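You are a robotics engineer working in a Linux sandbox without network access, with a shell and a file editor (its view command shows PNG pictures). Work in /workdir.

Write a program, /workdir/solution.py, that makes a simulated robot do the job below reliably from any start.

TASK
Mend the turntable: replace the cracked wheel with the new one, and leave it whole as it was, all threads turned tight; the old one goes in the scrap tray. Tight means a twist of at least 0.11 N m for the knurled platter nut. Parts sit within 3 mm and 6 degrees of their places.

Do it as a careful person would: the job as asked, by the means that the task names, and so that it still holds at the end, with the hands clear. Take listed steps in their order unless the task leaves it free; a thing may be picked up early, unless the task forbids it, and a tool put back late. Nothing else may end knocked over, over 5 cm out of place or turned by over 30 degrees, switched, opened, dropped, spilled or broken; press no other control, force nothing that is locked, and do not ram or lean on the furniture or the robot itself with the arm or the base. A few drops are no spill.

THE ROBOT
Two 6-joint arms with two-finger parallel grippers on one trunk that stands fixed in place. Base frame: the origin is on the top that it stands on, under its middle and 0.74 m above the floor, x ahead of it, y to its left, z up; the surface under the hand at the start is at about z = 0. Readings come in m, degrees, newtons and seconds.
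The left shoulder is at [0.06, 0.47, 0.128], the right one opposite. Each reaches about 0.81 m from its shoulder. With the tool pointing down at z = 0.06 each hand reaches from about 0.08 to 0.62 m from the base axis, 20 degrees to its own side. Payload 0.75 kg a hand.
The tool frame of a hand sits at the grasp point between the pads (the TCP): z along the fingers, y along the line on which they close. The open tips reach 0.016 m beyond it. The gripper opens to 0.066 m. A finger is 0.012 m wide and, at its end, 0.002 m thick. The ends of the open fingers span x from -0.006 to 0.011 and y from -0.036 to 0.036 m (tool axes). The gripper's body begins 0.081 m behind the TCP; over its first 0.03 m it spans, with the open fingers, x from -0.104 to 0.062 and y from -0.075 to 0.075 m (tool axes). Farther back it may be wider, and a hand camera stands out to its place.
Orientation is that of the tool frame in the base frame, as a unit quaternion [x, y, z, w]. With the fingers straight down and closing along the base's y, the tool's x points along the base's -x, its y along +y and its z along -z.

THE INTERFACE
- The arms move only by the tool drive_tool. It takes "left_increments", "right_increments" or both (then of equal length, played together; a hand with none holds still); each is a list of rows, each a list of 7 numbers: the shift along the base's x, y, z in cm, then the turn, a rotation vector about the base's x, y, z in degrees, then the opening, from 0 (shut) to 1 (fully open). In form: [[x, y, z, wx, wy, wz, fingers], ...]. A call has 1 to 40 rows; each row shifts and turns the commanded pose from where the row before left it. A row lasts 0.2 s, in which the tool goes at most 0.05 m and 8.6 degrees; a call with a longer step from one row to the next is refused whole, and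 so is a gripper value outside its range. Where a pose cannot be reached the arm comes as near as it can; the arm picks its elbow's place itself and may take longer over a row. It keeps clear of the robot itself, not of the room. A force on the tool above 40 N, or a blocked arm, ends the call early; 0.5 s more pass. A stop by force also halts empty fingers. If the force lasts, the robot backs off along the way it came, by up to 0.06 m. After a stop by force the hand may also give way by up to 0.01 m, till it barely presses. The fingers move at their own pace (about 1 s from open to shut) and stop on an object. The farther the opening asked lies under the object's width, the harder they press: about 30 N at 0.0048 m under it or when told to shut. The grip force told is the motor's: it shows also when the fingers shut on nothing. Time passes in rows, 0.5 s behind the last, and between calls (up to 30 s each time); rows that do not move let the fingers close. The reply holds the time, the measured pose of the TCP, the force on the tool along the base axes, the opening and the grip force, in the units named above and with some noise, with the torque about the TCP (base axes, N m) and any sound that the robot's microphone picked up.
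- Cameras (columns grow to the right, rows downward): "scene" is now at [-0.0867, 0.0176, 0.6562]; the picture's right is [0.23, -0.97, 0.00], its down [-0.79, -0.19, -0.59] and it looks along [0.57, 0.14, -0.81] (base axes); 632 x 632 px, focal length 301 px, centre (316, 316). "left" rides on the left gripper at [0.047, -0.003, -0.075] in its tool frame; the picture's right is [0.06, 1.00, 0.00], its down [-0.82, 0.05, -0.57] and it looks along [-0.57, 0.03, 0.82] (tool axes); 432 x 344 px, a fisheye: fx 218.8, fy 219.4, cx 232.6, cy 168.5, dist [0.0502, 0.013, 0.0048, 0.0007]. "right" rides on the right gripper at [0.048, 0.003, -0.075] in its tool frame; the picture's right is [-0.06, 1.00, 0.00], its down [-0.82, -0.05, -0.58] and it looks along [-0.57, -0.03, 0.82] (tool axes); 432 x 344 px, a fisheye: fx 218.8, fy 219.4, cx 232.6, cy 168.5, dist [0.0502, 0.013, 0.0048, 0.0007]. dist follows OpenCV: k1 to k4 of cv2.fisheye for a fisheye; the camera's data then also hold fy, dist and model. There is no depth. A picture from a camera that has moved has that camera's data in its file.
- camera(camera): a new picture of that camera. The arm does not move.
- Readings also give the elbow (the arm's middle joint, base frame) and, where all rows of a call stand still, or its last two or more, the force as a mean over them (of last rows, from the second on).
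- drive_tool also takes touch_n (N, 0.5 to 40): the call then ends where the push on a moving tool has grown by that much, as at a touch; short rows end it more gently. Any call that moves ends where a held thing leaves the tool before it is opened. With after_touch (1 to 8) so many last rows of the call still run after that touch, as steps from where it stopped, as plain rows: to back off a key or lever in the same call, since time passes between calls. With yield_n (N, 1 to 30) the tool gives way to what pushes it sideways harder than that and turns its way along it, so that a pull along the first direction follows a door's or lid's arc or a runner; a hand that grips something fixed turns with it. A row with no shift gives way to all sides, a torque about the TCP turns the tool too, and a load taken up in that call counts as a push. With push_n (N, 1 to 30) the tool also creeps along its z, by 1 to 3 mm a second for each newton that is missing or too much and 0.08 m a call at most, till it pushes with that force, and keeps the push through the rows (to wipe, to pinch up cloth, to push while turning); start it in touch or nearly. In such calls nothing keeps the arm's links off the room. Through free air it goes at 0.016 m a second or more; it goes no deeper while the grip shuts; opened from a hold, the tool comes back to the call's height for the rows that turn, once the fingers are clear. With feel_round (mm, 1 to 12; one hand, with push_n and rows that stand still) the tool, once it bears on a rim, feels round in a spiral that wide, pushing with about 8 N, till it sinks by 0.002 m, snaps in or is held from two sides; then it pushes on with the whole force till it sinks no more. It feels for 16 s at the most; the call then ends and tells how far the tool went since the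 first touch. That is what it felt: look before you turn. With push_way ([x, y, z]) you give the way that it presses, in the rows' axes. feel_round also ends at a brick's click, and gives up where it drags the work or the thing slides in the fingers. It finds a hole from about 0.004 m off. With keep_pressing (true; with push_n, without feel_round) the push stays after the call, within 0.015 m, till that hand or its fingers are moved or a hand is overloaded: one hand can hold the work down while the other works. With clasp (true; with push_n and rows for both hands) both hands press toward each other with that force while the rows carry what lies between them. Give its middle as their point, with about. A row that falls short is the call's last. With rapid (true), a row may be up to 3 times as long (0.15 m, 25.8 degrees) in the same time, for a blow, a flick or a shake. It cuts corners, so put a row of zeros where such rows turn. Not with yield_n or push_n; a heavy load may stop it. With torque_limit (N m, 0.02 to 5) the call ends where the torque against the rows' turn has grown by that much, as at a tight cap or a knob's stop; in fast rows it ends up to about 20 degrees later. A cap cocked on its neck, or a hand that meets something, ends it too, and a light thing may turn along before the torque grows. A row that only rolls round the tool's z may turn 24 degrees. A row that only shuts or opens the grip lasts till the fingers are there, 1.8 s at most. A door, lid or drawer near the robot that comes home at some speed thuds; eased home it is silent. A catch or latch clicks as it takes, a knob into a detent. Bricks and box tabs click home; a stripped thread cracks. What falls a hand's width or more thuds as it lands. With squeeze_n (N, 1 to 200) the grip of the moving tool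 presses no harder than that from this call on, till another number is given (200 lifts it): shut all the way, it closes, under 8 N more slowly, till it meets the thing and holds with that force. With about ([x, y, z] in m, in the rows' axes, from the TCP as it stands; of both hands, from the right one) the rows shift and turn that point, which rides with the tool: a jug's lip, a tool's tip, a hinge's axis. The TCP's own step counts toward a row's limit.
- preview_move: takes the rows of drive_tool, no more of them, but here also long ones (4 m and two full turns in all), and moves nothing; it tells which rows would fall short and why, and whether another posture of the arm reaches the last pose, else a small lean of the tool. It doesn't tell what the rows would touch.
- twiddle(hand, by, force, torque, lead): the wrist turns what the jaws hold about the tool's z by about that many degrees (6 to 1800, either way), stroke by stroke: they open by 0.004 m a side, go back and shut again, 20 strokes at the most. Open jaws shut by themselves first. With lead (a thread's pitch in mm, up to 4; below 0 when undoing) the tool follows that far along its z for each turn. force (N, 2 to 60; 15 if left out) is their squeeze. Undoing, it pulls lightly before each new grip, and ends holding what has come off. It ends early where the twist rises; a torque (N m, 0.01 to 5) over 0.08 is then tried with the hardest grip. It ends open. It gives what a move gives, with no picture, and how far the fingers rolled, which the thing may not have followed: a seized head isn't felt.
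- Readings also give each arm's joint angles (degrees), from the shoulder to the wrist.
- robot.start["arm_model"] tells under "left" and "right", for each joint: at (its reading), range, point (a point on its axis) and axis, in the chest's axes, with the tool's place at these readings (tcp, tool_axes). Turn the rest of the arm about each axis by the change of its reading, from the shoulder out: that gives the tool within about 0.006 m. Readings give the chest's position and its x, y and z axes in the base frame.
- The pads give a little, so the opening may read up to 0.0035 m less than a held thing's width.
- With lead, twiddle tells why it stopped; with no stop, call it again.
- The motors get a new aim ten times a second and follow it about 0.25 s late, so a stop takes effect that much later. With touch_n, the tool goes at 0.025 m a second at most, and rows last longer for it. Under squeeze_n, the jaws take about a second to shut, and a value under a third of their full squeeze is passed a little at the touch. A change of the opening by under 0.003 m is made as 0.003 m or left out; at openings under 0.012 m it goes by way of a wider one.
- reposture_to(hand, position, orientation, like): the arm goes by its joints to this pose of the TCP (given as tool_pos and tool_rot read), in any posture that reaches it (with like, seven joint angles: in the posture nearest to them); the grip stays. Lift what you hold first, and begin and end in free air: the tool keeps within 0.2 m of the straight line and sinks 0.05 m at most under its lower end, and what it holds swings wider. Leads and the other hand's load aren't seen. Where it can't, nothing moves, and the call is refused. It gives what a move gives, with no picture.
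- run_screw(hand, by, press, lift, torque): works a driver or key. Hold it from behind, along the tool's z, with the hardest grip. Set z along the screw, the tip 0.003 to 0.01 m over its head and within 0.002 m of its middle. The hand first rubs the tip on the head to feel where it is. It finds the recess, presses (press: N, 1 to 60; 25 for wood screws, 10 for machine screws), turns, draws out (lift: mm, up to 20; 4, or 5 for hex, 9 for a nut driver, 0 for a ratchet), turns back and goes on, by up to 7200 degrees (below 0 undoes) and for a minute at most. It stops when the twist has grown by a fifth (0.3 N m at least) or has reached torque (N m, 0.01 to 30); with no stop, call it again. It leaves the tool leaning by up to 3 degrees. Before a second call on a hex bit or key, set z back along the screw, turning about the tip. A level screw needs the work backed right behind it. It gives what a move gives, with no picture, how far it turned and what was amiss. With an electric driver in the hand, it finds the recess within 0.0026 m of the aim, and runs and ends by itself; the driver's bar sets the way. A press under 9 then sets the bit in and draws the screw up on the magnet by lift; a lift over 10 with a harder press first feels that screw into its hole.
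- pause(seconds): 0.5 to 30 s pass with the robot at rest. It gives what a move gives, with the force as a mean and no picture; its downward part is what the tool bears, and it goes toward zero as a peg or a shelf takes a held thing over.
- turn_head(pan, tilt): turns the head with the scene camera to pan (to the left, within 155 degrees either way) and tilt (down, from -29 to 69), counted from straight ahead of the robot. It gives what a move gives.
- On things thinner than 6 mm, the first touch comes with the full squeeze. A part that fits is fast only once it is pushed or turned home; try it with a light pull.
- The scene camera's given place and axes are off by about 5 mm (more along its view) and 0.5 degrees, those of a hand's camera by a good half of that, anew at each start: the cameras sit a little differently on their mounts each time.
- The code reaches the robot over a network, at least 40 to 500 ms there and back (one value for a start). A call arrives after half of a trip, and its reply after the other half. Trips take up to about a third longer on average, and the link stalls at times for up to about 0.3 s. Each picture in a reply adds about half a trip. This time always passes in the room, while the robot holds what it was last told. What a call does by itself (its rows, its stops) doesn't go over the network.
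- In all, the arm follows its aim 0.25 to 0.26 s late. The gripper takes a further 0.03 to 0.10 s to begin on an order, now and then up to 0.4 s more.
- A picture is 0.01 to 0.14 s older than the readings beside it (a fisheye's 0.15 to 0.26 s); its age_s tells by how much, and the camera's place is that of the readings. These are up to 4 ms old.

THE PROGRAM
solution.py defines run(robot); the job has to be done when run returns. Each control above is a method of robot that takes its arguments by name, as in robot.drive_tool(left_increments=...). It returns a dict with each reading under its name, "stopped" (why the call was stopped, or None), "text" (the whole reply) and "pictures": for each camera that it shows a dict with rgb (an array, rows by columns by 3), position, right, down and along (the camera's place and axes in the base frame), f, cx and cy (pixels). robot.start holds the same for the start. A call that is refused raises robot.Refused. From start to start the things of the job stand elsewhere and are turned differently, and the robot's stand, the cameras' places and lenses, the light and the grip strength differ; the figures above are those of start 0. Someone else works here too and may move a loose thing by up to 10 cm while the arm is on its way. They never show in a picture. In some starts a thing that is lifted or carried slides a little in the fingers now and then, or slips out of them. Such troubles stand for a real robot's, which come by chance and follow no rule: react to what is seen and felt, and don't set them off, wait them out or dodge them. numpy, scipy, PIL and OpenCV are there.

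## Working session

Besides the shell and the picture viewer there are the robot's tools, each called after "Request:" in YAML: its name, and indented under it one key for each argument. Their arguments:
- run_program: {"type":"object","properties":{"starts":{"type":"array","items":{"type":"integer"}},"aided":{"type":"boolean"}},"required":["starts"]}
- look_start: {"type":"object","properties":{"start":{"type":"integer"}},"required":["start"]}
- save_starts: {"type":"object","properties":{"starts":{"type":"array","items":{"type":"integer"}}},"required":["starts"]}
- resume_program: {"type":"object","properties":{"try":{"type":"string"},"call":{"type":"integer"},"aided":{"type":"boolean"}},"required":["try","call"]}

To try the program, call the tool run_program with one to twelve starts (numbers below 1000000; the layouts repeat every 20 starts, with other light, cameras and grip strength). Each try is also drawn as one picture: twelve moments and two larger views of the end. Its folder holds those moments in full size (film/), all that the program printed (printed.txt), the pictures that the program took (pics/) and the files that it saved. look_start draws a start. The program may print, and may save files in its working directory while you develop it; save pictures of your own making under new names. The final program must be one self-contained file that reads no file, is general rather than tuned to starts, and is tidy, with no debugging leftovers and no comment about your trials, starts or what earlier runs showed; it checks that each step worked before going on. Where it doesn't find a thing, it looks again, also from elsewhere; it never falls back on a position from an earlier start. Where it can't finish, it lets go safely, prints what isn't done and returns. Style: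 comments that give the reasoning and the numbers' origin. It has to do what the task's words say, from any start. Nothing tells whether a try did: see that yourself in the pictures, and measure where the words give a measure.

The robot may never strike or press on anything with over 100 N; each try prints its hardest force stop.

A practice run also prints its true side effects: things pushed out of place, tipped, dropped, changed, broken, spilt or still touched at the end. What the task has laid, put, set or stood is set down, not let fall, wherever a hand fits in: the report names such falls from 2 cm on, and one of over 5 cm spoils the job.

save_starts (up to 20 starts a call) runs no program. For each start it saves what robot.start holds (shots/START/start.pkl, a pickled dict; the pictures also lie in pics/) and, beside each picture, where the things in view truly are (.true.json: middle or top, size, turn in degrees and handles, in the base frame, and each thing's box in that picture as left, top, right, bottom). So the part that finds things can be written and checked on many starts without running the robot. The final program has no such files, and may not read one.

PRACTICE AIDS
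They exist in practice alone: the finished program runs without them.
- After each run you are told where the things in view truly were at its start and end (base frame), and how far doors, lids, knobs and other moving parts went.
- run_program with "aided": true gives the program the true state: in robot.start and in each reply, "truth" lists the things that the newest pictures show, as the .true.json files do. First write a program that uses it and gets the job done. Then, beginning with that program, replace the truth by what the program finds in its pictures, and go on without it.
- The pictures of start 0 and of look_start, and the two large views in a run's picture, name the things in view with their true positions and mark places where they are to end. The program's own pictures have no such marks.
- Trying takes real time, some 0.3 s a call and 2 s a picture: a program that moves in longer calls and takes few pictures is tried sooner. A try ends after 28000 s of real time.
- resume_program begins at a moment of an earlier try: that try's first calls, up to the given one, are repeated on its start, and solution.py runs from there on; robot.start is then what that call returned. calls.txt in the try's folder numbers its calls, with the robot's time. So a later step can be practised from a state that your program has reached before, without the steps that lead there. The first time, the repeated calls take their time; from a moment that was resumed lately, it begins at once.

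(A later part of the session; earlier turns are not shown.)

```bash
cd /workdir && cat src/d_arm.py
```

```text
# ---------------------------------------------------------------------------------------- the arms

FULL_OPENING = 0.066
TIPS = 0.016  # how far the fingertips reach beyond the tool's point
STILL = np.zeros(6)

# One finger's outline as the hand's camera sees it, in tool axes with y counted from the pad: the
# pad's edge, the tip and the back. Each has its two ends, the way out and a number of points.
FINGER_EDGES = [((-0.0040, 0.0005, 0.011), (-0.0241, 0.0060, -0.043), (0, -1, 0), 30),
                ((-0.0014, 0.0, 0.016), (0.0051, 0.0, 0.016), (0, 0, 1), 5),
                ((0.0084, 0.0037, 0.012), (0.0151, 0.0190, -0.023), (1, 0, 0), 20)]
FINGER_COVER = MM * np.array([(-32, 8, -60), (-24, 6, -43), (-3, 0, 16), (8, 0, 16), (8, 2, 16),
                              (15, 19, -23), (24, 24, -28), (26, 60, -40), (0, 90, -70)])


def on_fingers(points, width):
    """A finger's points on both fingers at an opening."""
    return [(np.asarray(points) + [0, width / 2, 0]) * [1, side, 1] for side in (1, -1)]


def finger_outlines(width):
    outlines = [line(*ends, way, count, between(is_dark))
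                for start, end, outward, count in FINGER_EDGES
                for ends, way in zip(on_fingers([start, end], width), on_fingers(outward, 0))]
    return lambda eye: outlines


class Chain:
    """An arm's six joints, from the model that the robot gives."""

    JOINTS = [0, 1, 3, 4, 5, 6]  # the model's third joint is fixed

    def __init__(self, model, chest):
        self.rest = np.array(model["at"])[self.JOINTS]
        self.points = np.array(model["point"])[self.JOINTS] + chest
        self.axes = unit(np.array(model["axis"])[self.JOINTS])
        tool_axes = Rotation.from_matrix(np.transpose(model["tool_axes"])).as_matrix()
        self.tool = pose(np.array(model["tcp"]) + chest, tool_axes)

    def forward(self, angles):
        """The tool's pose, and its shift and turn for a degree of each joint."""
        links = [np.eye(4)]
        for point, spin in zip(self.points, turn(self.axes * (angles - self.rest)[:, None])):
            links.append(links[-1] @ pose(point - spin @ point, spin))
        tool = links[-1] @ self.tool
        axes = np.array([link[:3, :3] @ axis for link, axis in zip(links, self.axes)])
        levers = tool[:3, 3] - [place(link, point) for link, point in zip(links, self.points)]
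        return tool, np.hstack([np.radians(np.cross(axes, levers)), axes]).T

    def solve(self, target, angles):
        """The joint angles near the given ones that put the tool at a pose."""
        for _ in range(30):
            tool, rates = self.forward(angles)
            step = np.linalg.solve(rates, difference(target, tool))
            angles = angles + step / max(1, abs(step).max() / 15)
            if abs(step).max() < 0.02:
                return angles
        raise Trouble("a pose is out of the arm's reach")


def difference(target, tool):
    """The shift and the turn, about the base's axes, from one pose to another."""
    return np.r_[target[:3, 3] - tool[:3, 3], turn_vector(target[:3, :3] @ tool[:3, :3].T)]


class Stopped(Trouble):
    """The robot ended a move early."""


class Hand:
    """One arm with its gripper and camera.

    Its joints stick, and their gears have play. Both are taken up by ending every approach with
    each joint turning the same way; a pose then repeats within a millimetre.
    """

    FRICTION = np.array([0.15, 0.6, 0.35, 0.25, 0.22, 0.1])  # how far each joint trails its aim
    STIFFNESS = np.array([2.6, 3.5, 3.5, 0.9, 0.9, 0.06])  # N m for a degree
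    # The ways that shoulder, elbow and wrist turn as the tool sinks; the two joints that swing it
    # sideways work against each other.
    INWARD = np.array([1, 1, 1, -1, -1, 0])
    LEAD = 1.8  # degrees of run-up, more than the gears' play
    STRETCH = 0.595  # shoulder to wrist, with the elbow still bent by 22 degrees
    WRIST = 0.200  # wrist to tool
    EASY_REACH = 0.56  # with the fingers straight down and the arm not yet near its full stretch

    def __init__(self, robot, side):
        self.robot, self.side = robot, side
        self.chain = Chain(robot.start["arm_model"][side], np.array(robot.start["chest position"]))
        self.shoulder = self.chain.points[1]
        # True joint angles less the readings: about a degree at shoulder and elbow, more at the wrist.
        self.offsets = np.zeros(6)
        self.doubt = np.diag(np.square([0.01, 0.5, 0.5, 2.5, 2.0, 2.5]))
        self.shift = np.zeros(3)  # the error in position that the offsets left at the last look
        self.way = np.ones(6)  # the way each joint last turned
        self.opening, self.lean = 1.0, 0.0
        self.gains = self.mount = None
        self.held = self.hold = None  # the part in the fingers, and its pose in the tool's frame
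        self.read(robot.start)
        self.aim = self.as_read  # the robot's commanded pose
        self.yaw = heading(-self.tool[:3, 0])
        self.settle()

    def read(self, reply):
        self.reply = reply
        self.width = reply[self.side + "_grip_width"]
        self.force = np.array(reply[self.side + "_force"])
        self.torque = np.array(reply[self.side + "_torque"])
        self.as_read = pose(reply[self.side + "_tool_pos"],
                            Rotation.from_quat(reply[self.side + "_tool_rot"]).as_matrix())
        # The tool's pose is read more finely than the joint angles are.
        self.angles = self.chain.solve(self.as_read, np.array(reply[self.side + "_joint angles"])[Chain.JOINTS])

    def settle(self):
        """Take the arm's place as its goal: what the aim lies beyond that and the friction is sag."""
        self.goal = self.angles
        self.sag = self.chain.solve(self.aim, self.angles) - self.angles - self.way * self.FRICTION

    def tool_at(self, angles):
        return pose(self.shift) @ self.chain.forward(angles + self.offsets)[0]

    def angles_for(self, tool, near):
        return self.chain.solve(pose(-self.shift) @ tool, near + self.offsets) - self.offsets

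    @property
    def tool(self):
        """Where the tool truly is, as far as that is known."""
        return self.tool_at(self.angles)

    @property
    def position(self):
        return self.tool[:3, 3]

    @property
    def roll(self):
        """The wrist's angle, anticlockwise from above."""
        return self.angles[5] * np.sign(self.chain.forward(self.angles)[1][5, 5])

    def azimuth(self, position):
        return heading(position - self.shoulder)

    def reach(self, position):
        return norm((position - self.shoulder)[..., :2])

    def lean_for(self, position):
        """How far the fingers must swing out, away from the shoulder, to reach a position."""
        out = position - self.shoulder
        for lean in np.arange(0, 60, 0.25):
            back = self.WRIST * np.array([np.sin(np.radians(lean)), -np.cos(np.radians(lean))])
            if norm([norm(out[:2]), out[2]] - back) <= self.STRETCH:
                return lean
        return 90.0

    def stance(self, position, yaw, lean=0.0):
        swing = max(lean, self.lean_for(position)) * np.cross(toward(self.azimuth(position)), UP)
        return pose(position, turn(swing) @ pointing(yaw))

    # ---- seeing

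    def calibrate(self):
        """Find the camera's true place on the hand from the outlines of the fingers."""
        views = []
        for width in (0.026, 0.046, FULL_OPENING):
            self.open(width)
            data = self.robot.camera(camera=self.side)["pictures"][self.side]
            self.gains = colour_gains(Picture(data))
            views.append((Picture(data, self.gains), finger_outlines(self.width)))
        given = inverse(self.as_read) @ views[-1][0].camera
        fit = fit_outlines(views, given, (0.003,) * 3 + (0.4,) * 3, (28, 14, 8, 4, 2, 2), given[:3, 3])
        if fit.share < 0.5:
            raise Trouble(f"the {self.side} camera does not show the fingers clearly")
        self.mount = fit.camera

    def look(self):
        picture = Picture(self.robot.camera(camera=self.side)["pictures"][self.side], self.gains)
        picture.camera = self.tool @ self.mount
        for corners in on_fingers(FINGER_COVER, self.width):
            border = np.linspace(corners, np.roll(corners, -1, axis=0), 6, axis=1).reshape(-1, 3)
            picture.cover(picture.pixels(border, self.mount))
        return picture

    def learn(self, seen):
        """Correct the joint offsets by the tool's height and axes as seen against the case.

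        It is a Kalman step. Gear play leaves 2 mm and 0.3 degrees of tilt that offsets cannot
        explain, and the case's heading is known within a degree.
        """
        tool, rates = self.chain.forward(self.angles + self.offsets)
        miss, rates = difference(seen, tool)[2:], rates[2:]
        self.doubt = self.doubt + np.diag(np.square([0, 0.03, 0.03, 0.15, 0.15, 0.5]))
        noise = np.diag(np.square([0.002, 0.3, 0.3, 1.0]))
        gain = self.doubt @ rates.T @ np.linalg.inv(rates @ self.doubt @ rates.T + noise)
        self.offsets = self.offsets + gain @ miss
        self.doubt = self.doubt - gain @ rates @ self.doubt

    # ---- moving

    def play(self, rows, **options):
        """Send rows of shifts and turns, and keep track of the aim. Returns why it stopped, or None."""
        for first in range(0, len(rows), 40):
            batch = np.array(rows[first:first + 40], float)
            increments = [[*row, self.opening] for row in (batch * [100, 100, 100, 1, 1, 1]).tolist()]
            self.read(self.robot.drive_tool(**{self.side + "_increments": increments}, **options))
            if self.reply["stopped"]:
                self.aim = self.as_read
                self.settle()
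                return self.reply["stopped"]
            for row in batch:
                self.aim = pose(self.aim[:3, 3] + row[:3], turn(row[3:]) @ self.aim[:3, :3])
        return None

    def anchor(self):
        """Make the aim exactly known: at the start and after a stop it is so only within a degree."""
        self.read(self.robot.reposture_to(hand=self.side, position=self.aim[:3, 3].tolist(),
                                          orientation=Rotation.from_matrix(self.aim[:3, :3]).as_quat().tolist(),
                                          like=self.reply[self.side + "_joint angles"]))
        self.settle()

    def drive(self, path, still=1, touching=False):
        """Run through joint angles, one row each, aiming ahead of each joint by its friction.

        In free air what the arm falls short by is sag. When touching, it is the strain that
        presses, and the next move starts by taking it off.
        """
        aim, rows = self.aim, []
        for angles in path:
            ahead = (angles - self.goal) * self.way
            self.way = np.where(ahead < -0.25, -self.way, self.way)
            self.goal = np.where((ahead > 0) | (ahead < -0.25), angles, self.goal)
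            before, aim = aim, self.chain.forward(self.goal + self.way * self.FRICTION + self.sag)[0]
            step = difference(aim, before)
            count = int(max(norm(step[:3]) / 0.048, norm(step[3:]) / 8.4)) + 1
            rows += [step / count] * count
        stopped = self.play(rows + [STILL] * still)
        if stopped:
            raise Stopped(stopped)
        if not touching:
            self.settle()

    def path(self, *stops, speed=0.15):
        """Joint angles along straight lines through stops of position, yaw and lean, eased at each."""
        angles, path = self.goal, []
        here = self.tool_at(angles)[:3, 3]
        roll, lean = wrap(self.yaw - self.azimuth(here)), self.lean
        for position, self.yaw, self.lean in stops:
            # The wrist's roll is counted from the arm's own heading, so it never passes its end stops.
            new_roll = wrap(self.yaw - self.azimuth(position))
            swing = abs(new_roll - roll) + abs(self.lean - lean) + abs(wrap(self.azimuth(position) - self.azimuth(here)))
            count = int(1.5 * max(norm(position - here) / (0.2 * speed), swing / 8)) + 2
            for t in np.linspace(0, 1, count + 1)[1:]:
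                t = t * t * (3 - 2 * t)
                point = here + t * (position - here)
                yaw = self.azimuth(point) + roll + t * (new_roll - roll)
                angles = self.angles_for(self.stance(point, yaw, lean + t * (self.lean - lean)), angles)
                path.append(angles)
            here, roll, lean = position, new_roll, self.lean
        return path

    def go(self, *stops, speed=0.15):
        self.drive(self.path(*stops, speed=speed))

    def rise(self, height, speed=0.05):
        self.go((self.position + height * UP, self.yaw, self.lean), speed=speed)

    def arrive(self, *stops, speed=0.15):
        """Go through stops, to the last by a run-up from 2 cm above, which takes up friction and play."""
        position, yaw, lean = stops[-1]
        path = self.path(*stops[:-1], (position + 0.02 * UP, yaw, lean), speed=speed)
        angles = self.angles_for(self.stance(position, yaw, lean), path[-1])
        # It stops a little short, so that what is left can be done without turning a joint back.
        self.drive(path + [angles - self.INWARD * short for short in (self.LEAD + 0.4, 1.3, 0.7, 0.4)])
        self.creep(position)

    def step_toward(self, position):
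        """The joint angles that come nearest to a position without turning any joint back."""
        wanted = self.angles_for(self.stance(position, self.yaw, self.lean), self.goal) - self.goal
        # A millimetre sideways counts as much as 2 mm of height or 2.5 degrees of tilt.
        rates = self.chain.forward(self.goal)[1][:5] * np.array([1000, 1000, 500, 0.4, 0.4])[:, None]
        return self.goal + self.INWARD * nnls(rates * self.INWARD, rates @ wanted)[0]

    def creep(self, position, within=0.0012):
        """Make the last small or downward way to a position, by the readings, at 3 cm a second."""
        for _ in range(5):
            miss, angles = position - self.position, self.step_toward(position)
            if (norm(miss[:2]) < within and miss[2] > -0.001) or abs(angles - self.goal).max() < 0.04:
                return
            self.drive(np.linspace(self.goal, angles, int(norm(miss) / 0.006) + 2)[1:], touching=True)
            if self.force[2] > 12:  # friction alone reads up to 6 N
                raise Trouble(f"the {self.side} hand has met something on its way down")
            self.settle()

    def press(self, position, force=5.0, step=0.002):
        """Sink toward a position in steps. Returns whether something pushed back with that force."""
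        free = np.clip(self.force[2], 0, 5)  # the friction shows as a push from below
        for z in np.arange(self.tool_at(self.goal)[2, 3] - step, position[2] - step, -step):
            if self.lean:
                angles = self.angles_for(self.stance(at_height(position, z), self.yaw, self.lean), self.goal)
            else:
                angles = self.step_toward(at_height(position, z))
            self.drive([angles], touching=True)
            if self.force[2] - free > force:
                return True
        self.settle()
        return False

    def strain(self, force):
        """Bring the force's reading up to 8 N nearer to a push straight down (below 0: a pull).

        The arm is far stiffer along its length than across, so each joint is given its share of the torque.
        """
        missing, before = force * UP - self.force, self.angles
        missing *= min(0.7, 8 / norm(missing))
        torques = -missing @ np.degrees(self.chain.forward(before)[1][:3])
        aim = self.chain.forward(self.chain.solve(self.aim, before) + torques / self.STIFFNESS)[0]
        stopped = self.play([difference(aim, self.aim) / 2] * 2 + [STILL] * 2)
        if stopped:
            raise Stopped(stopped)
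        self.way = np.where(abs(self.angles - before) > 0.15, np.sign(self.angles - before), self.way)

    def bear_down(self, force):
        """Press down with a force; the friction adds 4 N to its reading."""
        for _ in range(10):
            if self.force[2] > force + 4:
                return
            self.strain(force + 6)
        raise Trouble(f"the {self.side} hand finds nothing to press on")

    def pull(self, force):
        """Pull up with a force at most. Returns whether the hand came free; it then rises 12 mm."""
        start = self.position
        for _ in range(12):
            self.strain(-force - 7)
            if self.position[2] > start[2] + 0.005:
                self.settle()
                self.go((start + 0.012 * UP, self.yaw, self.lean), speed=0.03)
                return True
            if self.force[2] < -force - 5:  # going up, the friction reads as 5 N
                break
        self.relax()
        return False

    def relax(self):
        """Take the strain off: the aim goes to the middle of each joint's friction."""
        aim = self.chain.forward(self.angles + self.sag)[0]
        self.play([difference(aim, self.aim) / 3] * 3)
        self.goal = self.angles

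    def roll_to(self, angle, step=24.0, **options):
        """Turn the wrist alone: about the aim's own axis no other joint moves."""
        by = angle - self.roll
        count = int(abs(by) / step) + 1
        stopped = self.play([np.r_[0, 0, 0, -self.aim[:3, 2] * by / count]] * count, **options)
        self.goal = np.r_[self.goal[:5], self.angles[5]]
        self.yaw = heading(-self.tool[:3, 0])
        return stopped

    def open(self, width, **options):
        self.opening = float(min(width / FULL_OPENING, 1.0))
        self.play([STILL], **options)
```

```bash
cd /workdir && cat src/e_bench.py src/z_debug.py dev/build.py dev/fake.py
```

```text
# ---------------------------------------------------------------------------------- what is where

MAP_STEP = 0.005
# The hand's bulk from the robot's description, in tool axes: the camera, the corners of the rail,
# and the box on the far side, which grows wider farther back.
HAND_BODY = MM * np.array([(62, 0, -68), (30, 75, -81), (30, -75, -81), (-30, 75, -81), (-30, -75, -81),
                           (-104, 25, -85), (-104, -25, -85), (-135, 25, -130), (-135, -25, -130)])
FINGER_FLANK = MM * np.array([(-3, 2, 16), (8, 2, 16), (15, 19, -23), (-17, 19, -23), (24, 40, -50), (-26, 40, -50)])
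ROOM = 0.016  # the fingers open by this much more than a part is wide


class Bench:
    """The case, the tray and the parts on the table, and the room between them."""

    def __init__(self, picture, case):
        """Map the bare table and what stands tall, from a picture of the scene."""
        self.case, self.tray = case, find_tray(picture, case)
        self.seated = [OLD_WHEEL, CAP, PLATTER, NUT]
        self.loose = {}  # where the parts stand that are neither seated, held nor lost
        points = grid(WORK_LOW, WORK_HIGH, 0.0, MAP_STEP)
        colours, seen = picture.from_above(points)
        taken = ndimage.binary_opening(~(is_table(colours) & seen), np.ones((2, 2)))
        hidden = behind_case(points, picture.camera[:3, 3], case)
        self.bare = ndimage.distance_transform_edt(np.pad(~(taken | hidden), 1))[1:-1, 1:-1] * MAP_STEP
        if self.tray is not None:
            taken &= beyond_box(points, self.tray, TRAY_HALF) > 0.03
        # What the case hides is taken to be like the nearest place in view.
        taken = taken[tuple(ndimage.distance_transform_edt(hidden, return_indices=True)[1])]
        taken = ndimage.binary_closing(taken, iterations=2)
        # Whatever else is wider than a wheel is the leaflet, the robot or the table's end.
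        tall = ndimage.binary_opening(taken, np.ones((11, 11))) & (beyond_box(points, case, CASE_HALF) > 0.02)
        self.tall = ndimage.distance_transform_edt(~tall) * MAP_STEP

    @staticmethod
    def on_map(values, points):
        cells = (np.atleast_2d(points)[..., :2] - WORK_LOW) / MAP_STEP
        return ndimage.map_coordinates(values, np.moveaxis(cells, -1, 0), order=1, mode="nearest")

    def seat(self, part):
        return place(self.case, part.seat)

    def spot(self, part):
        """Where a part stands, or None."""
        return self.seat(part) if part in self.seated else self.loose.get(part)

    def forget(self, part):
        self.loose.pop(part, None)
        self.seated = [other for other in self.seated if other is not part]

    def level(self, point, part):
        """The height of what would carry a part at a point."""
        platter = self.spot(PLATTER)
        if part is not PLATTER and platter is not None and norm((point - platter)[:2]) < PLATTER.radius:
            return platter[2] + MAT_Z
        if beyond_box(point, self.case, CASE_HALF) < 0:
            return DECK_Z
        return TRAY_FLOOR_Z if self.tray is not None and beyond_box(point, self.tray, TRAY_HALF) < 0 else 0.0

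    def hints(self, picture, part, low, high, step):
        """Places on the table, the deck or the platter where a picture seems to show a part, with their scores."""
        platter, eye, found = self.spot(PLATTER), picture.camera[:3, 3], []
        for z in [0.0, DECK_Z] + ([] if platter is None else [platter[2] + MAT_Z]):
            for spot, score in candidates(picture, part, z, low, high, step):
                level = self.level(spot, part)
                # The leaflet has drawings of the parts.
                if abs(level - z) < 0.005 and self.on_map(self.tall, spot)[0] > 0.01 and (
                        z > 0 or not behind_case(spot + 0.02 * UP, eye, self.case)):
                    found.append((at_height(spot, level), score))
        return found

    def obstacles(self, points, but=None):
        """For each low thing on the table, the points' level distance from it and its top's height."""
        strip = (CASE_HALF[0] - 0.015 - TONE_ARM_X) / 2
        tone_arm = self.case @ pose([TONE_ARM_X + strip, 0, 0])
        things = [(beyond_box(points, self.case, CASE_HALF), DECK_Z),
                  (beyond_box(points, tone_arm, [strip, DECK_HALF[1]]), TONE_ARM_Z)]
        posts = [(self.seat(PLATTER), 0.005, SPINDLE_TIP_Z), (self.seat(PLATTER), COLLAR_RADIUS, COLLAR[2]),
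                 (place(self.case, MOTOR), 0.003, CAP.seat[2])]
        if self.tray is not None:
            things.append((abs(beyond_box(points, self.tray, TRAY_HALF)), TRAY_RIM_Z))
        for part in (NUT, PLATTER, CAP, OLD_WHEEL, NEW_WHEEL):
            spot = self.spot(part)
            if spot is not None and part is not but:
                posts += [(spot, part.width / 2, spot[2] + part.height),
                          (spot, part.radius, spot[2] + min(part.height, MAT_Z))]
        return things + [(norm((points - spot)[..., :2]) - radius, top) for spot, radius, top in posts]

    def free_spot(self, part, hands, near):
        """A bare place on the table or the deck for a part, in easy reach of the hands and with room for them."""
        points = grid(WORK_LOW, WORK_HIGH, 0.0, MAP_STEP)
        on_deck = beyond_box(points, self.case, DECK_HALF) < -part.radius - 0.015
        points[on_deck, 2] = DECK_Z
        lack = np.maximum(part.radius + 0.02 - self.bare, part.radius + 0.09 - self.tall)
        lack[on_deck] = 0.08 - norm((points - self.seat(CAP))[on_deck, :2])  # the work at the pin needs room
        for distance, top in self.obstacles(points, but=part):
            # The fingers widen by about half of their height.
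            need = part.radius + 0.025 + 0.5 * (top - points[..., 2])
            lack = np.maximum(lack, np.where(top > points[..., 2], need - distance, 0))
        if self.tray is not None:
            lack[beyond_box(points, self.tray, TRAY_HALF) < 0] = 1
        cost = norm((points - near)[..., :2]) + 10 * np.maximum(lack, 0)
        cost += 3 * np.maximum(0.14 - points[..., 0], 0)  # what slips near the table's edge may roll off
        for hand in hands:
            reach = hand.reach(points)
            cost += np.interp(reach, [0, 0.24, 0.50, hand.EASY_REACH - 0.01, 1], [2.4, 0, 0, 0.1, 5])
        return points.reshape(-1, 3)[cost.argmin()]

    def best_yaw(self, hand, part, position):
        """The yaw that leaves the hand most room round a part, with the wrist rolled least."""
        bulk = np.concatenate([HAND_BODY] + on_fingers(FINGER_FLANK, part.width + ROOM))
        lean = hand.lean_for(position)

        def merit(roll):
            points = place(hand.stance(position, hand.azimuth(position) + roll), bulk)
            gaps = [np.maximum(distance, points[:, 2] - top) for distance, top in self.obstacles(points, but=part)
                    if top > position[2] - TIPS]
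            # The leaflet leans back by a third of its height; its foot is mapped within 2 cm.
            gap = np.min(gaps + [self.on_map(self.tall, points) + np.minimum(points[:, 2] / 3 - 0.04, 0)])
            uneven = part.width * np.sin(np.radians(lean)) * abs(np.sin(np.radians(roll)))
            return min(gap, 0.02) - 2 * uneven - abs(roll) * 2e-5

        return hand.azimuth(position) + max(range(-150, 151, 10), key=merit)


import pickle, base64, traceback, os
np.set_printoptions(precision=2, suppress=True, linewidth=220)
PARTS = {p.name: p for p in (NUT, PLATTER, CAP, OLD_WHEEL, NEW_WHEEL)}
TRACE = open('trace.txt', 'w')
def note(*a):
    print(*a, file=TRACE, flush=True)
class Proxy:
    def __init__(s, robot, n):
        s.robot, s.n, s.start, s.Refused, s.job, s.truth, s.last = robot, n, robot.start, robot.Refused, None, {}, robot.start
    def __getattr__(s, name):
        def f(**kw):
            r = getattr(s.robot, name)(**kw); s.n += 1
            who = [x.name for x in traceback.extract_stack()[:-1] if x.name not in ('play', 'call', 'drive', 'run', 'w', '<module>', '_run_code', 'see', 'look')][-3:]
            if name == 'camera':
                note(f"{s.n:4d} cam {kw['camera']} {'/'.join(who)}")
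                for t in r.get('truth', []):
                    if 'centre' in t:
                        v = (tuple(t['centre']), t.get('yaw'), t.get('tilt'))
                        if s.truth.get(t['name']) != v: note('        TRUTH', t['name'], *v)
                        s.truth[t['name']] = v
                return r
            if 'time' not in r:
                note(f'{s.n:4d}', name, r['text']); return r
            s.last = r
            k = 'right' if 'right_increments' in kw or kw.get('hand') == 'right' else 'left'
            ex = [l[:250] for l in r['text'].split('\n') if l and not l.startswith(('left', 'right', 'chest', 'head', 'time'))]
            o = {a: b for a, b in kw.items() if 'increments' not in a and name != 'reposture_to'}
            note(f"{s.n:4d} {r['time']:6.1f} {k[0].upper()} {'/'.join(who)} n={len(kw.get(k + '_increments', []))} p={np.array(r[k+'_tool_pos'])*1000} F={r[k+'_force']} Tz={r[k+'_torque'][2]} w={r[k+'_grip_width']*1000:.1f} q6={r[k+'_joint angles'][6]}", o or '', r['stopped'] or '', ex or '')
            return r
        return f
def wrap_method(cls, name, after):
    f = getattr(cls, name)
    def w(self, *a, **k):
        r = f(self, *a, **k); after(self, r, *a, **k); return r
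    setattr(cls, name, w)
_fit = fit_outlines
FITS = []
def fit_outlines(views, camera, spread, reaches, pivot=(0, 0, 0)):
    r = _fit(views, camera, spread, reaches, pivot)
    note('        fit', r.points, round(r.share, 2), 'moved', (inverse(r.camera) @ np.r_[pivot, 1] - inverse(camera) @ np.r_[pivot, 1])[:3] * 1000, turn_vector(r.camera[:3, :3] @ camera[:3, :3].T))
    p, o = views[-1]; sc = 2
    im = cv2.resize(np.clip(p.rgb[:, :, ::-1], 0, 255).astype(np.uint8), None, fx=sc, fy=sc, interpolation=cv2.INTER_CUBIC)
    for ol in o(r.camera[:3, 3]):
        for u in (p.pixels(ol.points, r.camera) + .5) * sc - .5:
            if np.abs(u).max() < 5000: cv2.circle(im, (int(round(u[0])), int(round(u[1]))), 1, (255, 0, 255), -1)
        for u in (find_edges(p, r.camera, ol, 2)[1] + .5) * sc - .5: cv2.circle(im, (int(round(u[0])), int(round(u[1]))), 1, (0, 255, 0), -1)
    FITS.append(1); cv2.imwrite(f'fit_{PROXY[0].n:04d}_{len(FITS):03d}.jpg', im, [cv2.IMWRITE_JPEG_QUALITY, 80])
    return r
PROXY = []
LOOKS = {}
wrap_method(Hand, 'look', lambda h, r: LOOKS.__setitem__(PROXY[0].n, dict(side=h.side, camera=r.camera.copy(), mount=h.mount, gains=h.gains, width=h.width, angles=h.angles, hold=h.hold, held=h.held and h.held.name, case=PROXY[0].job.bench.case.copy(), seated=[p.name for p in PROXY[0].job.bench.seated])))
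wrap_method(Hand, 'creep', lambda h, r, p, *a, **k: note('        creep miss', (p - h.position) * 1000))
wrap_method(Hand, 'press', lambda h, r, *a, **k: note('        press', r, 'at', h.position * 1000, 'goal', h.tool_at(h.goal)[:3, 3] * 1000))
wrap_method(Hand, 'pull', lambda h, r, *a, **k: note('        pull', r, 'at', h.position * 1000, 'goal', h.tool_at(h.goal)[:3, 3] * 1000))
wrap_method(Bench, 'free_spot', lambda b, r, p, *a: note('        free_spot', p.name, r * 1000))
def _sc(j, r, h):
    t = inverse(j.bench.case) @ h.tool
    note('        case', j.bench.case[:2, 3] * 1000, round(heading(j.bench.case[:3, 0]), 1), 'tool in case', t[:3, 3] * 1000, 'tilt', np.degrees(t[:2, 2]), 'offs', h.offsets, 'shift', h.shift * 1000)
wrap_method(Job, 'see_case', _sc)
wrap_method(Job, 'see_part', lambda j, r, h, p, s: note('        part', p.name, *(() if r is None else (r * 1000, 'in tool', place(inverse(h.tool), r) * 1000, 'dz', round(h.shift[2] * 1000, 1)))))
wrap_method(Job, 'see_held', lambda j, r, h, p: note('        held', h.held.name, h.hold[:3, 3] * 1000, 'tilt', np.degrees(h.hold[:2, 2]), 'off seat', (place(inverse(j.bench.case) @ h.tool, h.hold[:3, 3]) - h.held.seat) * 1000))
def dump(job, i):
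    d = dict(i=i, n=job.robot.n, job={k: v for k, v in job.__dict__.items() if k not in ('robot', 'left', 'right', 'hands', 'bench')}, start={k: v for k, v in job.robot.start.items() if k not in ('pictures', 'truth')})
    d['start'].update({k: v for k, v in job.robot.last.items() if k not in ('pictures', 'truth')})
    for h in job.hands:
        d[h.side] = {k: (v.name if k == 'held' and v else v) for k, v in h.__dict__.items() if k not in ('robot', 'chain', 'reply')}
    if job.bench:
        b = d['bench'] = dict(job.bench.__dict__); b['seated'] = [p.name for p in b['seated']]; b['loose'] = {p.name: v for p, v in b['loose'].items()}
        for k in ('bare', 'tall'): b[k] = np.minimum(b[k] * 1000, 255).astype(np.uint8)
    pickle.dump(d, open(f'state_{i}.pkl', 'wb'))
def run(robot):
    import zlib
    d = pickle.loads(zlib.decompress(base64.b64decode(STATE))) if STATE else None
    P = Proxy(robot, d['n'] if d else 0); PROXY.append(P)
    if d: P.start = d['start']
    job = P.job = Job(P)
    if d:
        job.__dict__.update(d['job'])
        for h in job.hands:
            h.__dict__.update(d[h.side]); h.held = PARTS.get(h.held)
        b = job.bench = Bench.__new__(Bench); b.__dict__.update(d['bench'])
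        b.seated = [PARTS[p] for p in b.seated]; b.loose = {PARTS[p]: v for p, v in b.loose.items()}; b.bare = b.bare / 1000; b.tall = b.tall / 1000
    try:
        for i, step in enumerate(job.steps()):
            if d and i < d['i']: continue
            dump(job, i)
            if i >= LAST: break
            note('=====', i, step.__name__, 'call', P.n)
            for attempt in range(TRIES):
                try:
                    if attempt: job.recover()
                    step(); break
                except Trouble as e:
                    note('TROUBLE', e, [x.name for x in traceback.extract_tb(e.__traceback__) if x.name != 'w'][1:]); print('trouble', i, P.n, str(e)[:90])
                    if attempt == TRIES - 1: raise
        else: dump(job, i + 1)
        extra(job)
        print('END', P.n)
    except Exception as e:
        note(traceback.format_exc()); print('FAILED', repr(e)[:200])
        try:
            P.camera(camera='left'); P.camera(camera='scene')
        except Exception: pass
    pickle.dump(LOOKS, open('looks.pkl', 'wb'))
def extra(job): pass
TRIES = 3
"""build.py final | build.py [-s state.pkl] [-l last] [-x extra.py]"""
import sys, glob, base64, zlib, argparse, pickle
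a=argparse.ArgumentParser(); a.add_argument('mode',nargs='?'); a.add_argument('-s'); a.add_argument('-l',type=int,default=99); a.add_argument('-x'); a=a.parse_args()
src=''.join(open(f).read() for f in sorted(glob.glob('/workdir/src/[a-y]_*.py'))).rstrip()+'\n'
if a.mode!='final':
    st=base64.b64encode(zlib.compress(open(a.s,'rb').read())).decode() if a.s else ''
    src+=open('/workdir/src/z_debug.py').read()+f'STATE={st!r}\nLAST={a.l}\n'+(open(a.x).read() if a.x else '')
    if a.s: print('resume at call',pickle.load(open(a.s,'rb'))['n'])
compile(src,'solution.py','exec'); open('/workdir/solution.py','w').write(src)
# kinematic stand-in for the robot: catches plain bugs before a real try
exec(open('/workdir/dev/load.py').read())
class Fake:
    class Refused(Exception): pass
    def __init__(s,i):
        s.start=pickle.load(open(f'/workdir/shots/{i}/start.pkl','rb')); s.r=dict(s.start); s.t=0
        s.ch={h:Chain(s.start['arm_model'][h],np.array(s.start['chest position'])) for h in('left','right')}
    def drive_tool(s,left_increments=None,right_increments=None,**kw):
        h='left' if left_increments else 'right'; rows=left_increments or right_increments
        T=pose(s.r[h+'_tool_pos'],Rotation.from_quat(s.r[h+'_tool_rot']).as_matrix()); q=np.array(s.r[h+'_joint angles'])[Chain.JOINTS]
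        for r in rows:
            assert norm(np.array(r[:3]))<=5 and norm(np.array(r[3:6]))<=24.01
            T=pose(T[:3,3]+np.array(r[:3])/100,turn(r[3:6])@T[:3,:3]); q=s.ch[h].solve(T,q); s.t+=.2
        s.t+=.8; s.r=dict(s.r); s.r.update({h+'_tool_pos':T[:3,3],h+'_tool_rot':Rotation.from_matrix(T[:3,:3]).as_quat(),h+'_joint angles':np.insert(q,2,0),h+'_grip_width':r[6]*.066,'time':s.t})
        return s.r
    def camera(s,camera): return dict(pictures=s.start['pictures'])
    def turn_head(s,**k): return s.r
if __name__=='__main__':
    ims=[]
    for i in range(20):
        R=Fake(i); j=Job(R); Hand.calibrate=lambda s:None
        j.prepare(); j.plan()
        j.travel(j.left,j.spot(NUT)+0.075*UP,j.seat_yaw(NUT))
        w=j.loose.get('new wheel'); h=j.right
        print(i,j.platter_spot,j.nut_spot,w,round(wrap(j.best_yaw(h,NEW_WHEEL,w+.018*UP)-h.azimuth(w))),h.lean_for(w+.018*UP),(j.left.position-j.spot(NUT))*1000,round(R.t))
        p=j.overview(); im=np.clip(p.from_above(grid(WORK_LOW,WORK_HIGH,0,MAP_STEP))[0][:,:,::-1],0,255).astype(np.uint8).copy(); im[j.tall==0,0]=255
        for s,r in((j.platter_spot,17),(j.nut_spot,2)):
            c=((s[:2]-WORK_LOW)/MAP_STEP).astype(int); cv2.circle(im,(int(c[1]),int(c[0])),r,(0,255,0),1)
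        ims.append(np.ascontiguousarray(im[::-1,::-1]))
    mont(ims,'pics/m.png',5,1.3)
```

```bash
cd /workdir && cat src/f_job.py
```

```text
# ----------------------------------------------------------------------------------------- the job

# The hand as a body of revolution: radius, and height above the fingertips.
HAND_PROFILE = [(0.045, 0.0), (0.065, 0.035), (0.085, 0.065), (0.12, 0.082)]
STROKE = 162  # the wrist's roll to either side; its end stops are at 175
PITCH = 0.001  # of the nut's thread
# From over these points a hand's camera covers all that the arms can reach.
LOOKOUTS = [np.array([x, y, 0.0]) for y in (0.05, 0.30, 0.55, -0.20, -0.45) for x in (0.15, 0.32)]


class Job:
    def __init__(self, robot):
        self.robot = robot
        self.left, self.right = self.hands = Hand(robot, "left"), Hand(robot, "right")
        self.gains = self.bench = None

    def other(self, hand):
        return self.right if hand is self.left else self.left

    def nearer(self, spot):
        return min(self.hands, key=lambda hand: hand.reach(spot))

    def hand_for(self, spot, wanted):
        return wanted if wanted.reach(spot) < wanted.EASY_REACH else self.nearer(spot)

    # ---- moving about

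    def travel(self, hand, position, yaw):
        """Go to a pose, passing 2 cm over whatever lies on the way."""
        here, stops = hand.position, []
        if norm((position - here)[:2]) > 0.02 or abs(wrap(yaw - hand.yaw)) > 10:
            profile = HAND_PROFILE + ([(hand.held.radius + 0.02, -hand.held.tips)] if hand.held else [])
            tops = [top - above for distance, top in self.bench.obstacles(np.linspace(here, position, 60))
                    for radius, above in profile if distance.min() < radius]
            z = max(max(tops, default=0.0) + TIPS + 0.02, position[2] + 0.02)
            if here[2] < z - 0.003:
                stops.append((at_height(here, z), hand.yaw, hand.lean))
            if z > position[2] + 0.025:
                stops.append((at_height(position, z), yaw, 0.0))
        hand.arrive(*stops, (position, yaw, 0.0), speed=0.10 if hand.held else 0.18)

    def withdraw(self, hand):
        """Lift a hand and take it to the side, ahead of its shoulder."""
        rest = hand.shoulder + [0.25, 0.0, 0.10]
        if norm(hand.position - rest) > 0.03:
            lift = [(at_height(hand.position, 0.18), hand.yaw, hand.lean)] if hand.position[2] < 0.17 else []
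            hand.go(*lift, (rest, 0.0, 0.0), speed=0.2)

    def overlook(self, spot):
        """Bring the nearer empty hand to where its camera has a spot in full view, and return that hand."""
        hand = min(self.hands, key=lambda hand: (hand.held is not None, hand.reach(spot)))
        self.withdraw(self.other(hand))
        if hand.held is None:
            hand.open(FULL_OPENING)
        out = toward(hand.azimuth(spot))
        position = at_height(hand.shoulder + np.clip(hand.reach(spot) - 0.04, 0.2, 0.54) * out, 0.19)
        self.travel(hand, position, self.bench.best_yaw(hand, NEW_WHEEL, position))
        return hand

    # ---- looking

    def overview(self):
        """A picture of the scene with the arms out of the way."""
        for hand in self.hands:
            self.withdraw(hand)
        data = self.robot.camera(camera="scene")["pictures"]["scene"]
        if self.gains is None:
            self.gains = colour_gains(Picture(data))
        return Picture(data, self.gains)

    def see_case(self, hand):
        """Look at the case, and put the hand's idea of its own pose right by it. Returns the picture."""
        bench, picture = self.bench, hand.look()
        past_held = deepcopy(picture)
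        if hand.held:
            body = [rim(on_axis(z), hand.held.radius + 0.002, None).points for z in (0, hand.held.height)]
            pixels = picture.pixels(place(hand.hold, np.concatenate(body)), hand.mount)
            past_held.cover(cv2.convexHull(pixels.astype(np.float32)))
        camera = inverse(bench.case) @ picture.camera
        top = next((part for part in (PLATTER, OLD_WHEEL, NEW_WHEEL) if part in bench.seated), None)
        tilt = 0.7 + np.sqrt(hand.doubt[3, 3])
        # A narrow search is not led astray by other edges; a wide one bridges the arm's first errors.
        fit = max((fit_outlines([(past_held, case_outlines(top))], camera, (0.008,) * 3 + (tilt, tilt, 3),
                                reaches, camera[:3, 3]) for reaches in ((8, 5, 3, 2), (32, 20, 12, 7, 4, 2))),
                  key=lambda fit: fit.points)
        if fit.points < 45 or fit.share < 0.3:
            raise Trouble("the turntable is not where it was")
        seen = bench.case @ fit.camera @ inverse(hand.mount)
        hand.learn(seen)
        # Arm and scene camera agree within 2 cm; anything beyond that is the case's own move.
        shift = hand.shift + seen[:3, 3] - hand.position
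        hand.shift = at_height(np.clip(shift, -0.02, 0.02), shift[2])
        bench.case[:3, 3] += hand.shift - shift
        picture.camera = bench.case @ fit.camera
        return picture

    def see_part(self, hand, part, spot):
        """Look for a part that is not held, at a spot or within 20 cm of it. Returns where it stands, or None."""
        bench = self.bench
        picture = self.see_case(hand) if spot[2] >= DECK_Z else hand.look()
        if part in bench.seated:
            return bench.spot(part)
        bench.forget(part)
        hints = bench.hints(picture, part, spot - 0.2, spot + 0.2, 0.004 if part is PLATTER else 0.0015)
        for guess, _ in sorted(hints, key=lambda hint: norm(hint[0] - spot)):
            doubt = 0.0003 if spot[2] >= DECK_Z else 0.004
            seen = fit_part(picture, part, pose(guess), (0.005, 0.005, doubt, 1, 1, 0.01), (10, 6, 4, 2, 2))
            if seen is not None:
                hand.shift[2] += guess[2] - seen[2, 3]  # the part's size in the picture gives the hand's height
                bench.loose[part] = at_height(seen[:3, 3], guess[2])
                break
        return bench.spot(part)

    def see_held(self, hand, picture):
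        """Measure how the part lies in the fingers: it may have slid."""
        seen = fit_part(picture, hand.held, picture.camera @ inverse(hand.mount) @ hand.hold,
                        (0.002, 0.001, 0.002, 1, 1, 0.01), (12, 7, 4, 2, 2))
        if seen is None:
            raise Trouble(f"the {hand.held.name} is not as it was in the fingers")
        hand.hold = hand.mount @ inverse(picture.camera) @ seen

    def see_tray(self, hand):
        picture = hand.look()
        fit = fit_outlines([(picture, tray_outlines)], inverse(self.bench.tray) @ picture.camera,
                           (0.015, 0.015, 0.002, 0.5, 0.5, 6), (36, 20, 10, 5, 2))
        if fit.points < 35:
            self.bench.tray = None
            raise Trouble("the tray is not where it was")
        self.bench.tray = upright(picture.camera @ inverse(fit.camera))

    def scene_hints(self, picture, part):
        """The places where a picture of the scene may show a part, the likeliest first."""
        hints = self.bench.hints(picture, part, WORK_LOW, WORK_HIGH, 0.004 if part is PLATTER else 0.002)
        return [spot for spot, _ in sorted(hints, key=lambda hint: -hint[1])]

    def locate(self, part):
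        """Where a part stands. A lost one is sought where the scene camera hints at it, then everywhere."""
        if self.bench.spot(part) is None:
            for spot in self.scene_hints(self.overview(), part)[:3] + LOOKOUTS:
                if self.see_part(self.overlook(spot), part, at_height(spot, 0)) is not None:
                    break
            else:
                raise Trouble(f"the {part.name} is nowhere in sight")
        return self.bench.spot(part)

    def locate_tray(self):
        bench, lookouts = self.bench, iter(LOOKOUTS)
        if bench.tray is None:
            bench.tray = find_tray(self.overview(), bench.case)
        while bench.tray is None:
            spot = next(lookouts, None)
            if spot is None:
                raise Trouble("the tray is nowhere in sight")
            bench.tray = find_tray(self.overlook(spot).look(), bench.case)
        return bench.tray[:3, 3]

    # ---- handling

    def grip_point(self, part, spot, yaw):
        """The tool's position for taking a part: 2 mm aside puts it on the middle of the pads.

        The nut is turned, so it has to be on the wrist's axis.
        """
        return spot + (part.tips + TIPS) * UP + (0.0 if part is NUT else 0.002) * toward(yaw)

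    def seat_yaw(self, part):
        """At the pin the fingers keep clear of the motor's shaft, and the camera has motor and spindle in view."""
        azimuth = self.left.azimuth(self.bench.seat(part))
        if part in (NUT, PLATTER):
            return azimuth
        return azimuth + np.clip(wrap(heading(-self.bench.case[:3, 1]) - azimuth), -STROKE, STROKE)

    def reach_round(self, hand, part, yaw=None):
        """Bring the open fingers round a part, looking as they come nearer. Returns where it stands."""
        def see():
            seen = self.see_part(hand, part, spot)
            if seen is None or (hand.lean_for(seen) > 8 and self.nearer(seen) is not hand):
                raise Trouble(f"the {part.name} is not where it was")
            return seen

        hand.open(part.width + ROOM)
        over = (part.height - part.tips + 0.012) * UP
        spot, free_yaw = self.bench.spot(part), yaw is None
        for look in range(7):
            if free_yaw and (look == 0 or norm((spot - hand.position)[:2]) > 0.02):
                yaw = self.bench.best_yaw(hand, part, self.grip_point(part, spot, 0))
            self.travel(hand, self.grip_point(part, spot, yaw) + over + (0.015 * UP if look == 0 else 0), yaw)
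            spot = see()
            aim = self.grip_point(part, spot, yaw)
            tilt = norm(turn_vector(hand.tool[:3, :3] @ hand.stance(aim, yaw)[:3, :3].T)[:2])
            if norm((aim - hand.position)[:2]) < 0.003 and tilt < 1 + 0.5 * look:
                break
        hand.creep(aim + 0.004 * UP)
        spot = see()
        if norm((self.grip_point(part, spot, yaw) - hand.position)[:2]) > 0.007:
            raise Trouble(f"the {part.name} is not between the fingers")
        hand.creep(self.grip_point(part, spot, yaw), within=0.0008)
        return spot

    def grip(self, hand, part, spot, squeeze=200):
        hand.open(0, squeeze_n=squeeze)
        if abs(hand.width - part.width + 0.0015) > 0.003:  # the pads give by 0 to 3.5 mm
            raise Trouble(f"the fingers missed the {part.name}")
        hand.held, hand.hold = part, inverse(hand.tool) @ pose(spot)
        hand.hold[1, 3] = 0.0  # the fingers centre it

    def lifted(self, hand):
        """Note that a part has left its place, and see that it is in the fingers."""
        self.bench.forget(hand.held)
        self.see_held(hand, hand.look())

    def take(self, hand, part):
        self.withdraw(self.other(hand))
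        seated = part in self.bench.seated
        self.grip(hand, part, self.reach_round(hand, part, self.seat_yaw(part) if seated else None))
        self.bench.forget(part)
        hand.rise(0.012 + part.depth * seated)
        self.lifted(hand)

    def fetch(self, hand, part):
        """Get a part squarely into a hand. If it is too far or lies askew, it is set down and taken anew."""
        if all(h.held is not part for h in self.hands):
            self.take(self.hand_for(self.locate(part), hand), part)
        holder = hand if hand.held is part else self.other(hand)
        if holder is not hand or hand.hold[2, 2] > -np.cos(np.radians(4)):
            near = at_height(self.left.shoulder + self.right.shoulder, 0) / 2 + [0.2, 0, 0]
            self.set_down(holder, self.bench.free_spot(part, {hand, holder}, near if holder is not hand else hand.position))
            self.take(hand, part)

    def over(self, hand, spot, yaw):
        """The tool's position that puts the held part on a spot."""
        near = abs(wrap(yaw - hand.yaw)) < 5 and norm((spot - hand.position)[:2]) < 0.02
        return spot - (hand.tool if near else hand.stance(spot + TIPS * UP, yaw))[:3, :3] @ hand.hold[:3, 3]

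    def let_go(self, hand):
        part = hand.held
        hand.relax()
        hand.open(part.width + ROOM)
        hand.held = None
        hand.rise(part.height - part.tips + 0.015)

    def set_down(self, hand, spot, yaw=None):
        part = hand.held
        self.withdraw(self.other(hand))
        if yaw is None:
            yaw = self.bench.best_yaw(hand, part, self.grip_point(part, spot, 0))
        aim = self.over(hand, spot, yaw)
        self.travel(hand, aim + 0.010 * UP, yaw)
        if not hand.press(aim - 0.015 * UP):
            raise Trouble(f"nothing takes the {part.name}'s weight")
        self.bench.loose[part] = at_height(place(hand.tool, hand.hold[:3, 3]), spot[2])
        self.let_go(hand)

    def park(self, part, near):
        """Set a part down out of the way, where the left hand finds it again."""
        self.fetch(self.left, part)
        self.set_down(self.left, self.bench.free_spot(part, [self.left], near))

    def proud(self):
        """How far the part in the left hand stands above its seat."""
        return place(self.left.tool, self.left.hold[:3, 3])[2] - self.left.held.seat[2]

    def slide_on(self):
        """Line the left hand's part up with its pin, and lower it till something stops it."""
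        hand, part = self.left, self.left.held
        yaw = self.seat_yaw(part)

        def aim(above):
            return self.over(hand, self.bench.seat(part) + above * UP, yaw)

        def look():
            self.see_held(hand, hand.look() if part is PLATTER else self.see_case(hand))

        self.withdraw(self.right)
        for _ in range(5):
            self.travel(hand, aim(part.depth + 0.015), yaw)
            look()
            if norm((aim(0) - hand.position)[:2]) < 0.002:
                break
        hand.creep(aim(part.depth + 0.005), within=0.0008)
        look()
        hand.creep(aim(part.depth + 0.001), within=0.0005)
        hand.press(aim(-0.008))
        look()

    # ---- the steps

    def prepare(self):
        """Find the things, and each camera's place on its hand."""
        # The head first looks a little to the left, where the arms leave most in view.
        for pan, tilt in ((10, 56), (35, 50), (-20, 50)):
            self.robot.turn_head(pan=pan, tilt=tilt)
            picture = self.overview()
            case = find_case(picture)
            if case is not None:
                break
        else:
            raise Trouble("the turntable is not in sight")
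        self.bench = Bench(picture, case)
        for spot in self.scene_hints(picture, NEW_WHEEL)[:1]:
            self.bench.loose[NEW_WHEEL] = spot
        for hand in self.hands:
            hand.anchor()
            hand.calibrate()

    def unscrew(self):
        """Turn the nut anticlockwise stroke by stroke, till a light pull lifts it off."""
        hand, yaw = self.left, self.seat_yaw(NUT)
        self.travel(hand, self.bench.seat(NUT) + 0.075 * UP, yaw)
        self.see_case(hand)
        spot = self.reach_round(hand, NUT, yaw)
        for stroke in range(14):
            hand.roll_to(-STROKE)
            self.grip(hand, NUT, spot)
            hand.roll_to(STROKE)
            spot = spot + 2 * STROKE / 360 * PITCH * UP
            hand.hold = inverse(hand.tool) @ pose(spot)
            if stroke >= 6 and hand.pull(5):  # the thread is 6 turns long
                return self.lifted(hand)
            hand.open(NUT.width + 0.010)
            hand.held = None
        raise Trouble("the nut does not come off")

    def remove_nut(self):
        if NUT in self.bench.seated:
            self.unscrew()
        self.park(NUT, (self.bench.seat(NUT) + self.left.shoulder + [0.25, 0, 0]) / 2)

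    def remove_platter(self):
        self.park(PLATTER, self.left.shoulder + [0.28, 0.0, 0.0])

    def brace_pose(self, back, up):
        """A pose of the right hand with its fingertips near the place where it holds the case down."""
        hand, case = self.right, self.bench.case
        side = np.clip(wrap(heading(hand.shoulder - self.bench.seat(CAP)) - heading(case[:3, 0])), -12, 40)
        tip = place(case, PIN + DECK_Z * UP + 0.115 * toward(side))
        yaw = hand.azimuth(tip)
        lean = max(33.0, hand.lean_for(tip + 0.01 * UP))
        return tip - hand.stance(tip, yaw, lean)[:3, :3] @ [0.008, 0, TIPS] - back * toward(yaw) + up * UP, yaw, lean

    def pull_cap_braced(self):
        """Pull the cap with up to 28 N, more than the case's weight holds: the right hand presses it down."""
        left, right, middle = self.left, self.right, self.bench.case[:3, 3]
        self.withdraw(left)
        yaw = right.azimuth(middle)
        self.travel(right, middle - 0.13 * toward(yaw) + 0.19 * UP, yaw)
        self.see_case(right)
        right.go(self.brace_pose(0.07, 0.06))
        right.open(0)
        # The left hand's slim side, with the camera, faces the right hand.
        self.grip(left, CAP, self.reach_round(left, CAP, right.azimuth(self.bench.seat(CAP))))
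        right.go(self.brace_pose(0.02, 0.05), self.brace_pose(0.0, 0.03), self.brace_pose(0.0, 0.008), speed=0.08)
        if not right.press(self.brace_pose(0.0, -0.015)[0]):
            raise Trouble("the right hand does not meet the deck")
        right.bear_down(22)
        freed = left.pull(28)
        if freed:
            self.bench.forget(CAP)
        right.relax()
        right.go(self.brace_pose(0.0, 0.03), self.brace_pose(0.02, 0.05), self.brace_pose(0.07, 0.07), speed=0.08)
        self.withdraw(right)
        if not freed:
            raise Trouble("the cap does not come off")

    def remove_cap(self):
        hand = self.left
        if CAP in self.bench.seated:
            self.grip(hand, CAP, self.reach_round(hand, CAP, self.seat_yaw(CAP)))
            if not hand.pull(10):  # the case begins to tip at about 18 N
                self.let_go(hand)
                self.pull_cap_braced()
            self.lifted(hand)
        self.park(CAP, place(self.bench.case, [-0.085, 0.05, 0.0]))

    def scrap_wheel(self):
        bench = self.bench
        hand = self.hand_for(self.locate_tray(), self.left)
        self.fetch(hand, OLD_WHEEL)
        self.withdraw(self.other(hand))
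        # The fingers open along the tray's length.
        yaw = min(heading(bench.tray[:3, 1]) + np.array([0, 180]),
                  key=lambda yaw: abs(wrap(yaw - hand.azimuth(bench.tray[:3, 3]))))
        self.travel(hand, bench.tray[:3, 3] + 0.09 * UP, yaw)
        self.see_tray(hand)
        self.set_down(hand, at_height(bench.tray[:3, 3], TRAY_FLOOR_Z), yaw)
        spot = self.see_part(hand, OLD_WHEEL, bench.spot(OLD_WHEEL))
        if spot is None or beyond_box(spot, bench.tray, TRAY_HALF) > -OLD_WHEEL.radius:
            raise Trouble("the cracked wheel is not in the tray")

    def fit_wheel(self):
        self.fetch(self.left, NEW_WHEEL)
        self.slide_on()
        if self.proud() > 0.002:
            raise Trouble("the new wheel does not go down its pin")
        self.bench.seated.append(NEW_WHEEL)
        self.let_go(self.left)

    def fit_cap(self):
        hand = self.left
        self.fetch(hand, CAP)
        self.slide_on()
        self.bench.seated.append(CAP)
        hand.bear_down(27)
        self.see_held(hand, self.see_case(hand))
        self.let_go(hand)
        self.see_case(hand)

    def fit_platter(self):
        hand = self.left
        spot = self.bench.seat(PLATTER) + (PLATTER.depth + 0.015) * UP
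        for _ in range(2):
            self.travel(hand, self.grip_point(PLATTER, spot, self.seat_yaw(PLATTER)), self.seat_yaw(PLATTER))
            self.see_case(hand)
        shift = hand.shift.copy()
        self.fetch(hand, PLATTER)
        hand.shift = shift
        self.slide_on()
        if self.proud() > 0.003:
            raise Trouble("the platter does not go down its spindle")
        self.bench.seated.append(PLATTER)
        self.let_go(hand)

    def place_nut(self):
        self.fetch(self.left, NUT)
        self.slide_on()

    def steps(self):
        return [self.prepare, self.remove_nut, self.remove_platter, self.remove_cap, self.scrap_wheel,
                self.fit_wheel, self.fit_cap, self.fit_platter, self.place_nut]

    def recover(self):
        """After a trouble: let go of what is fast on the case, note what was lost, draw back and look again."""
        for hand in self.hands:
            hand.relax()
            part = hand.held
            if part is not None and (part in self.bench.seated or hand.width < part.width - 0.005):
                hand.held = None
            if hand.held is None:
                hand.open(min(hand.width + ROOM, FULL_OPENING))
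        for hand in (self.right, self.left):
            self.withdraw(hand)
            hand.anchor()
        picture = self.overview()
        if self.bench is not None:
            case = find_case(picture, self.bench.case)
            self.bench.case = self.bench.case if case is None else case
```

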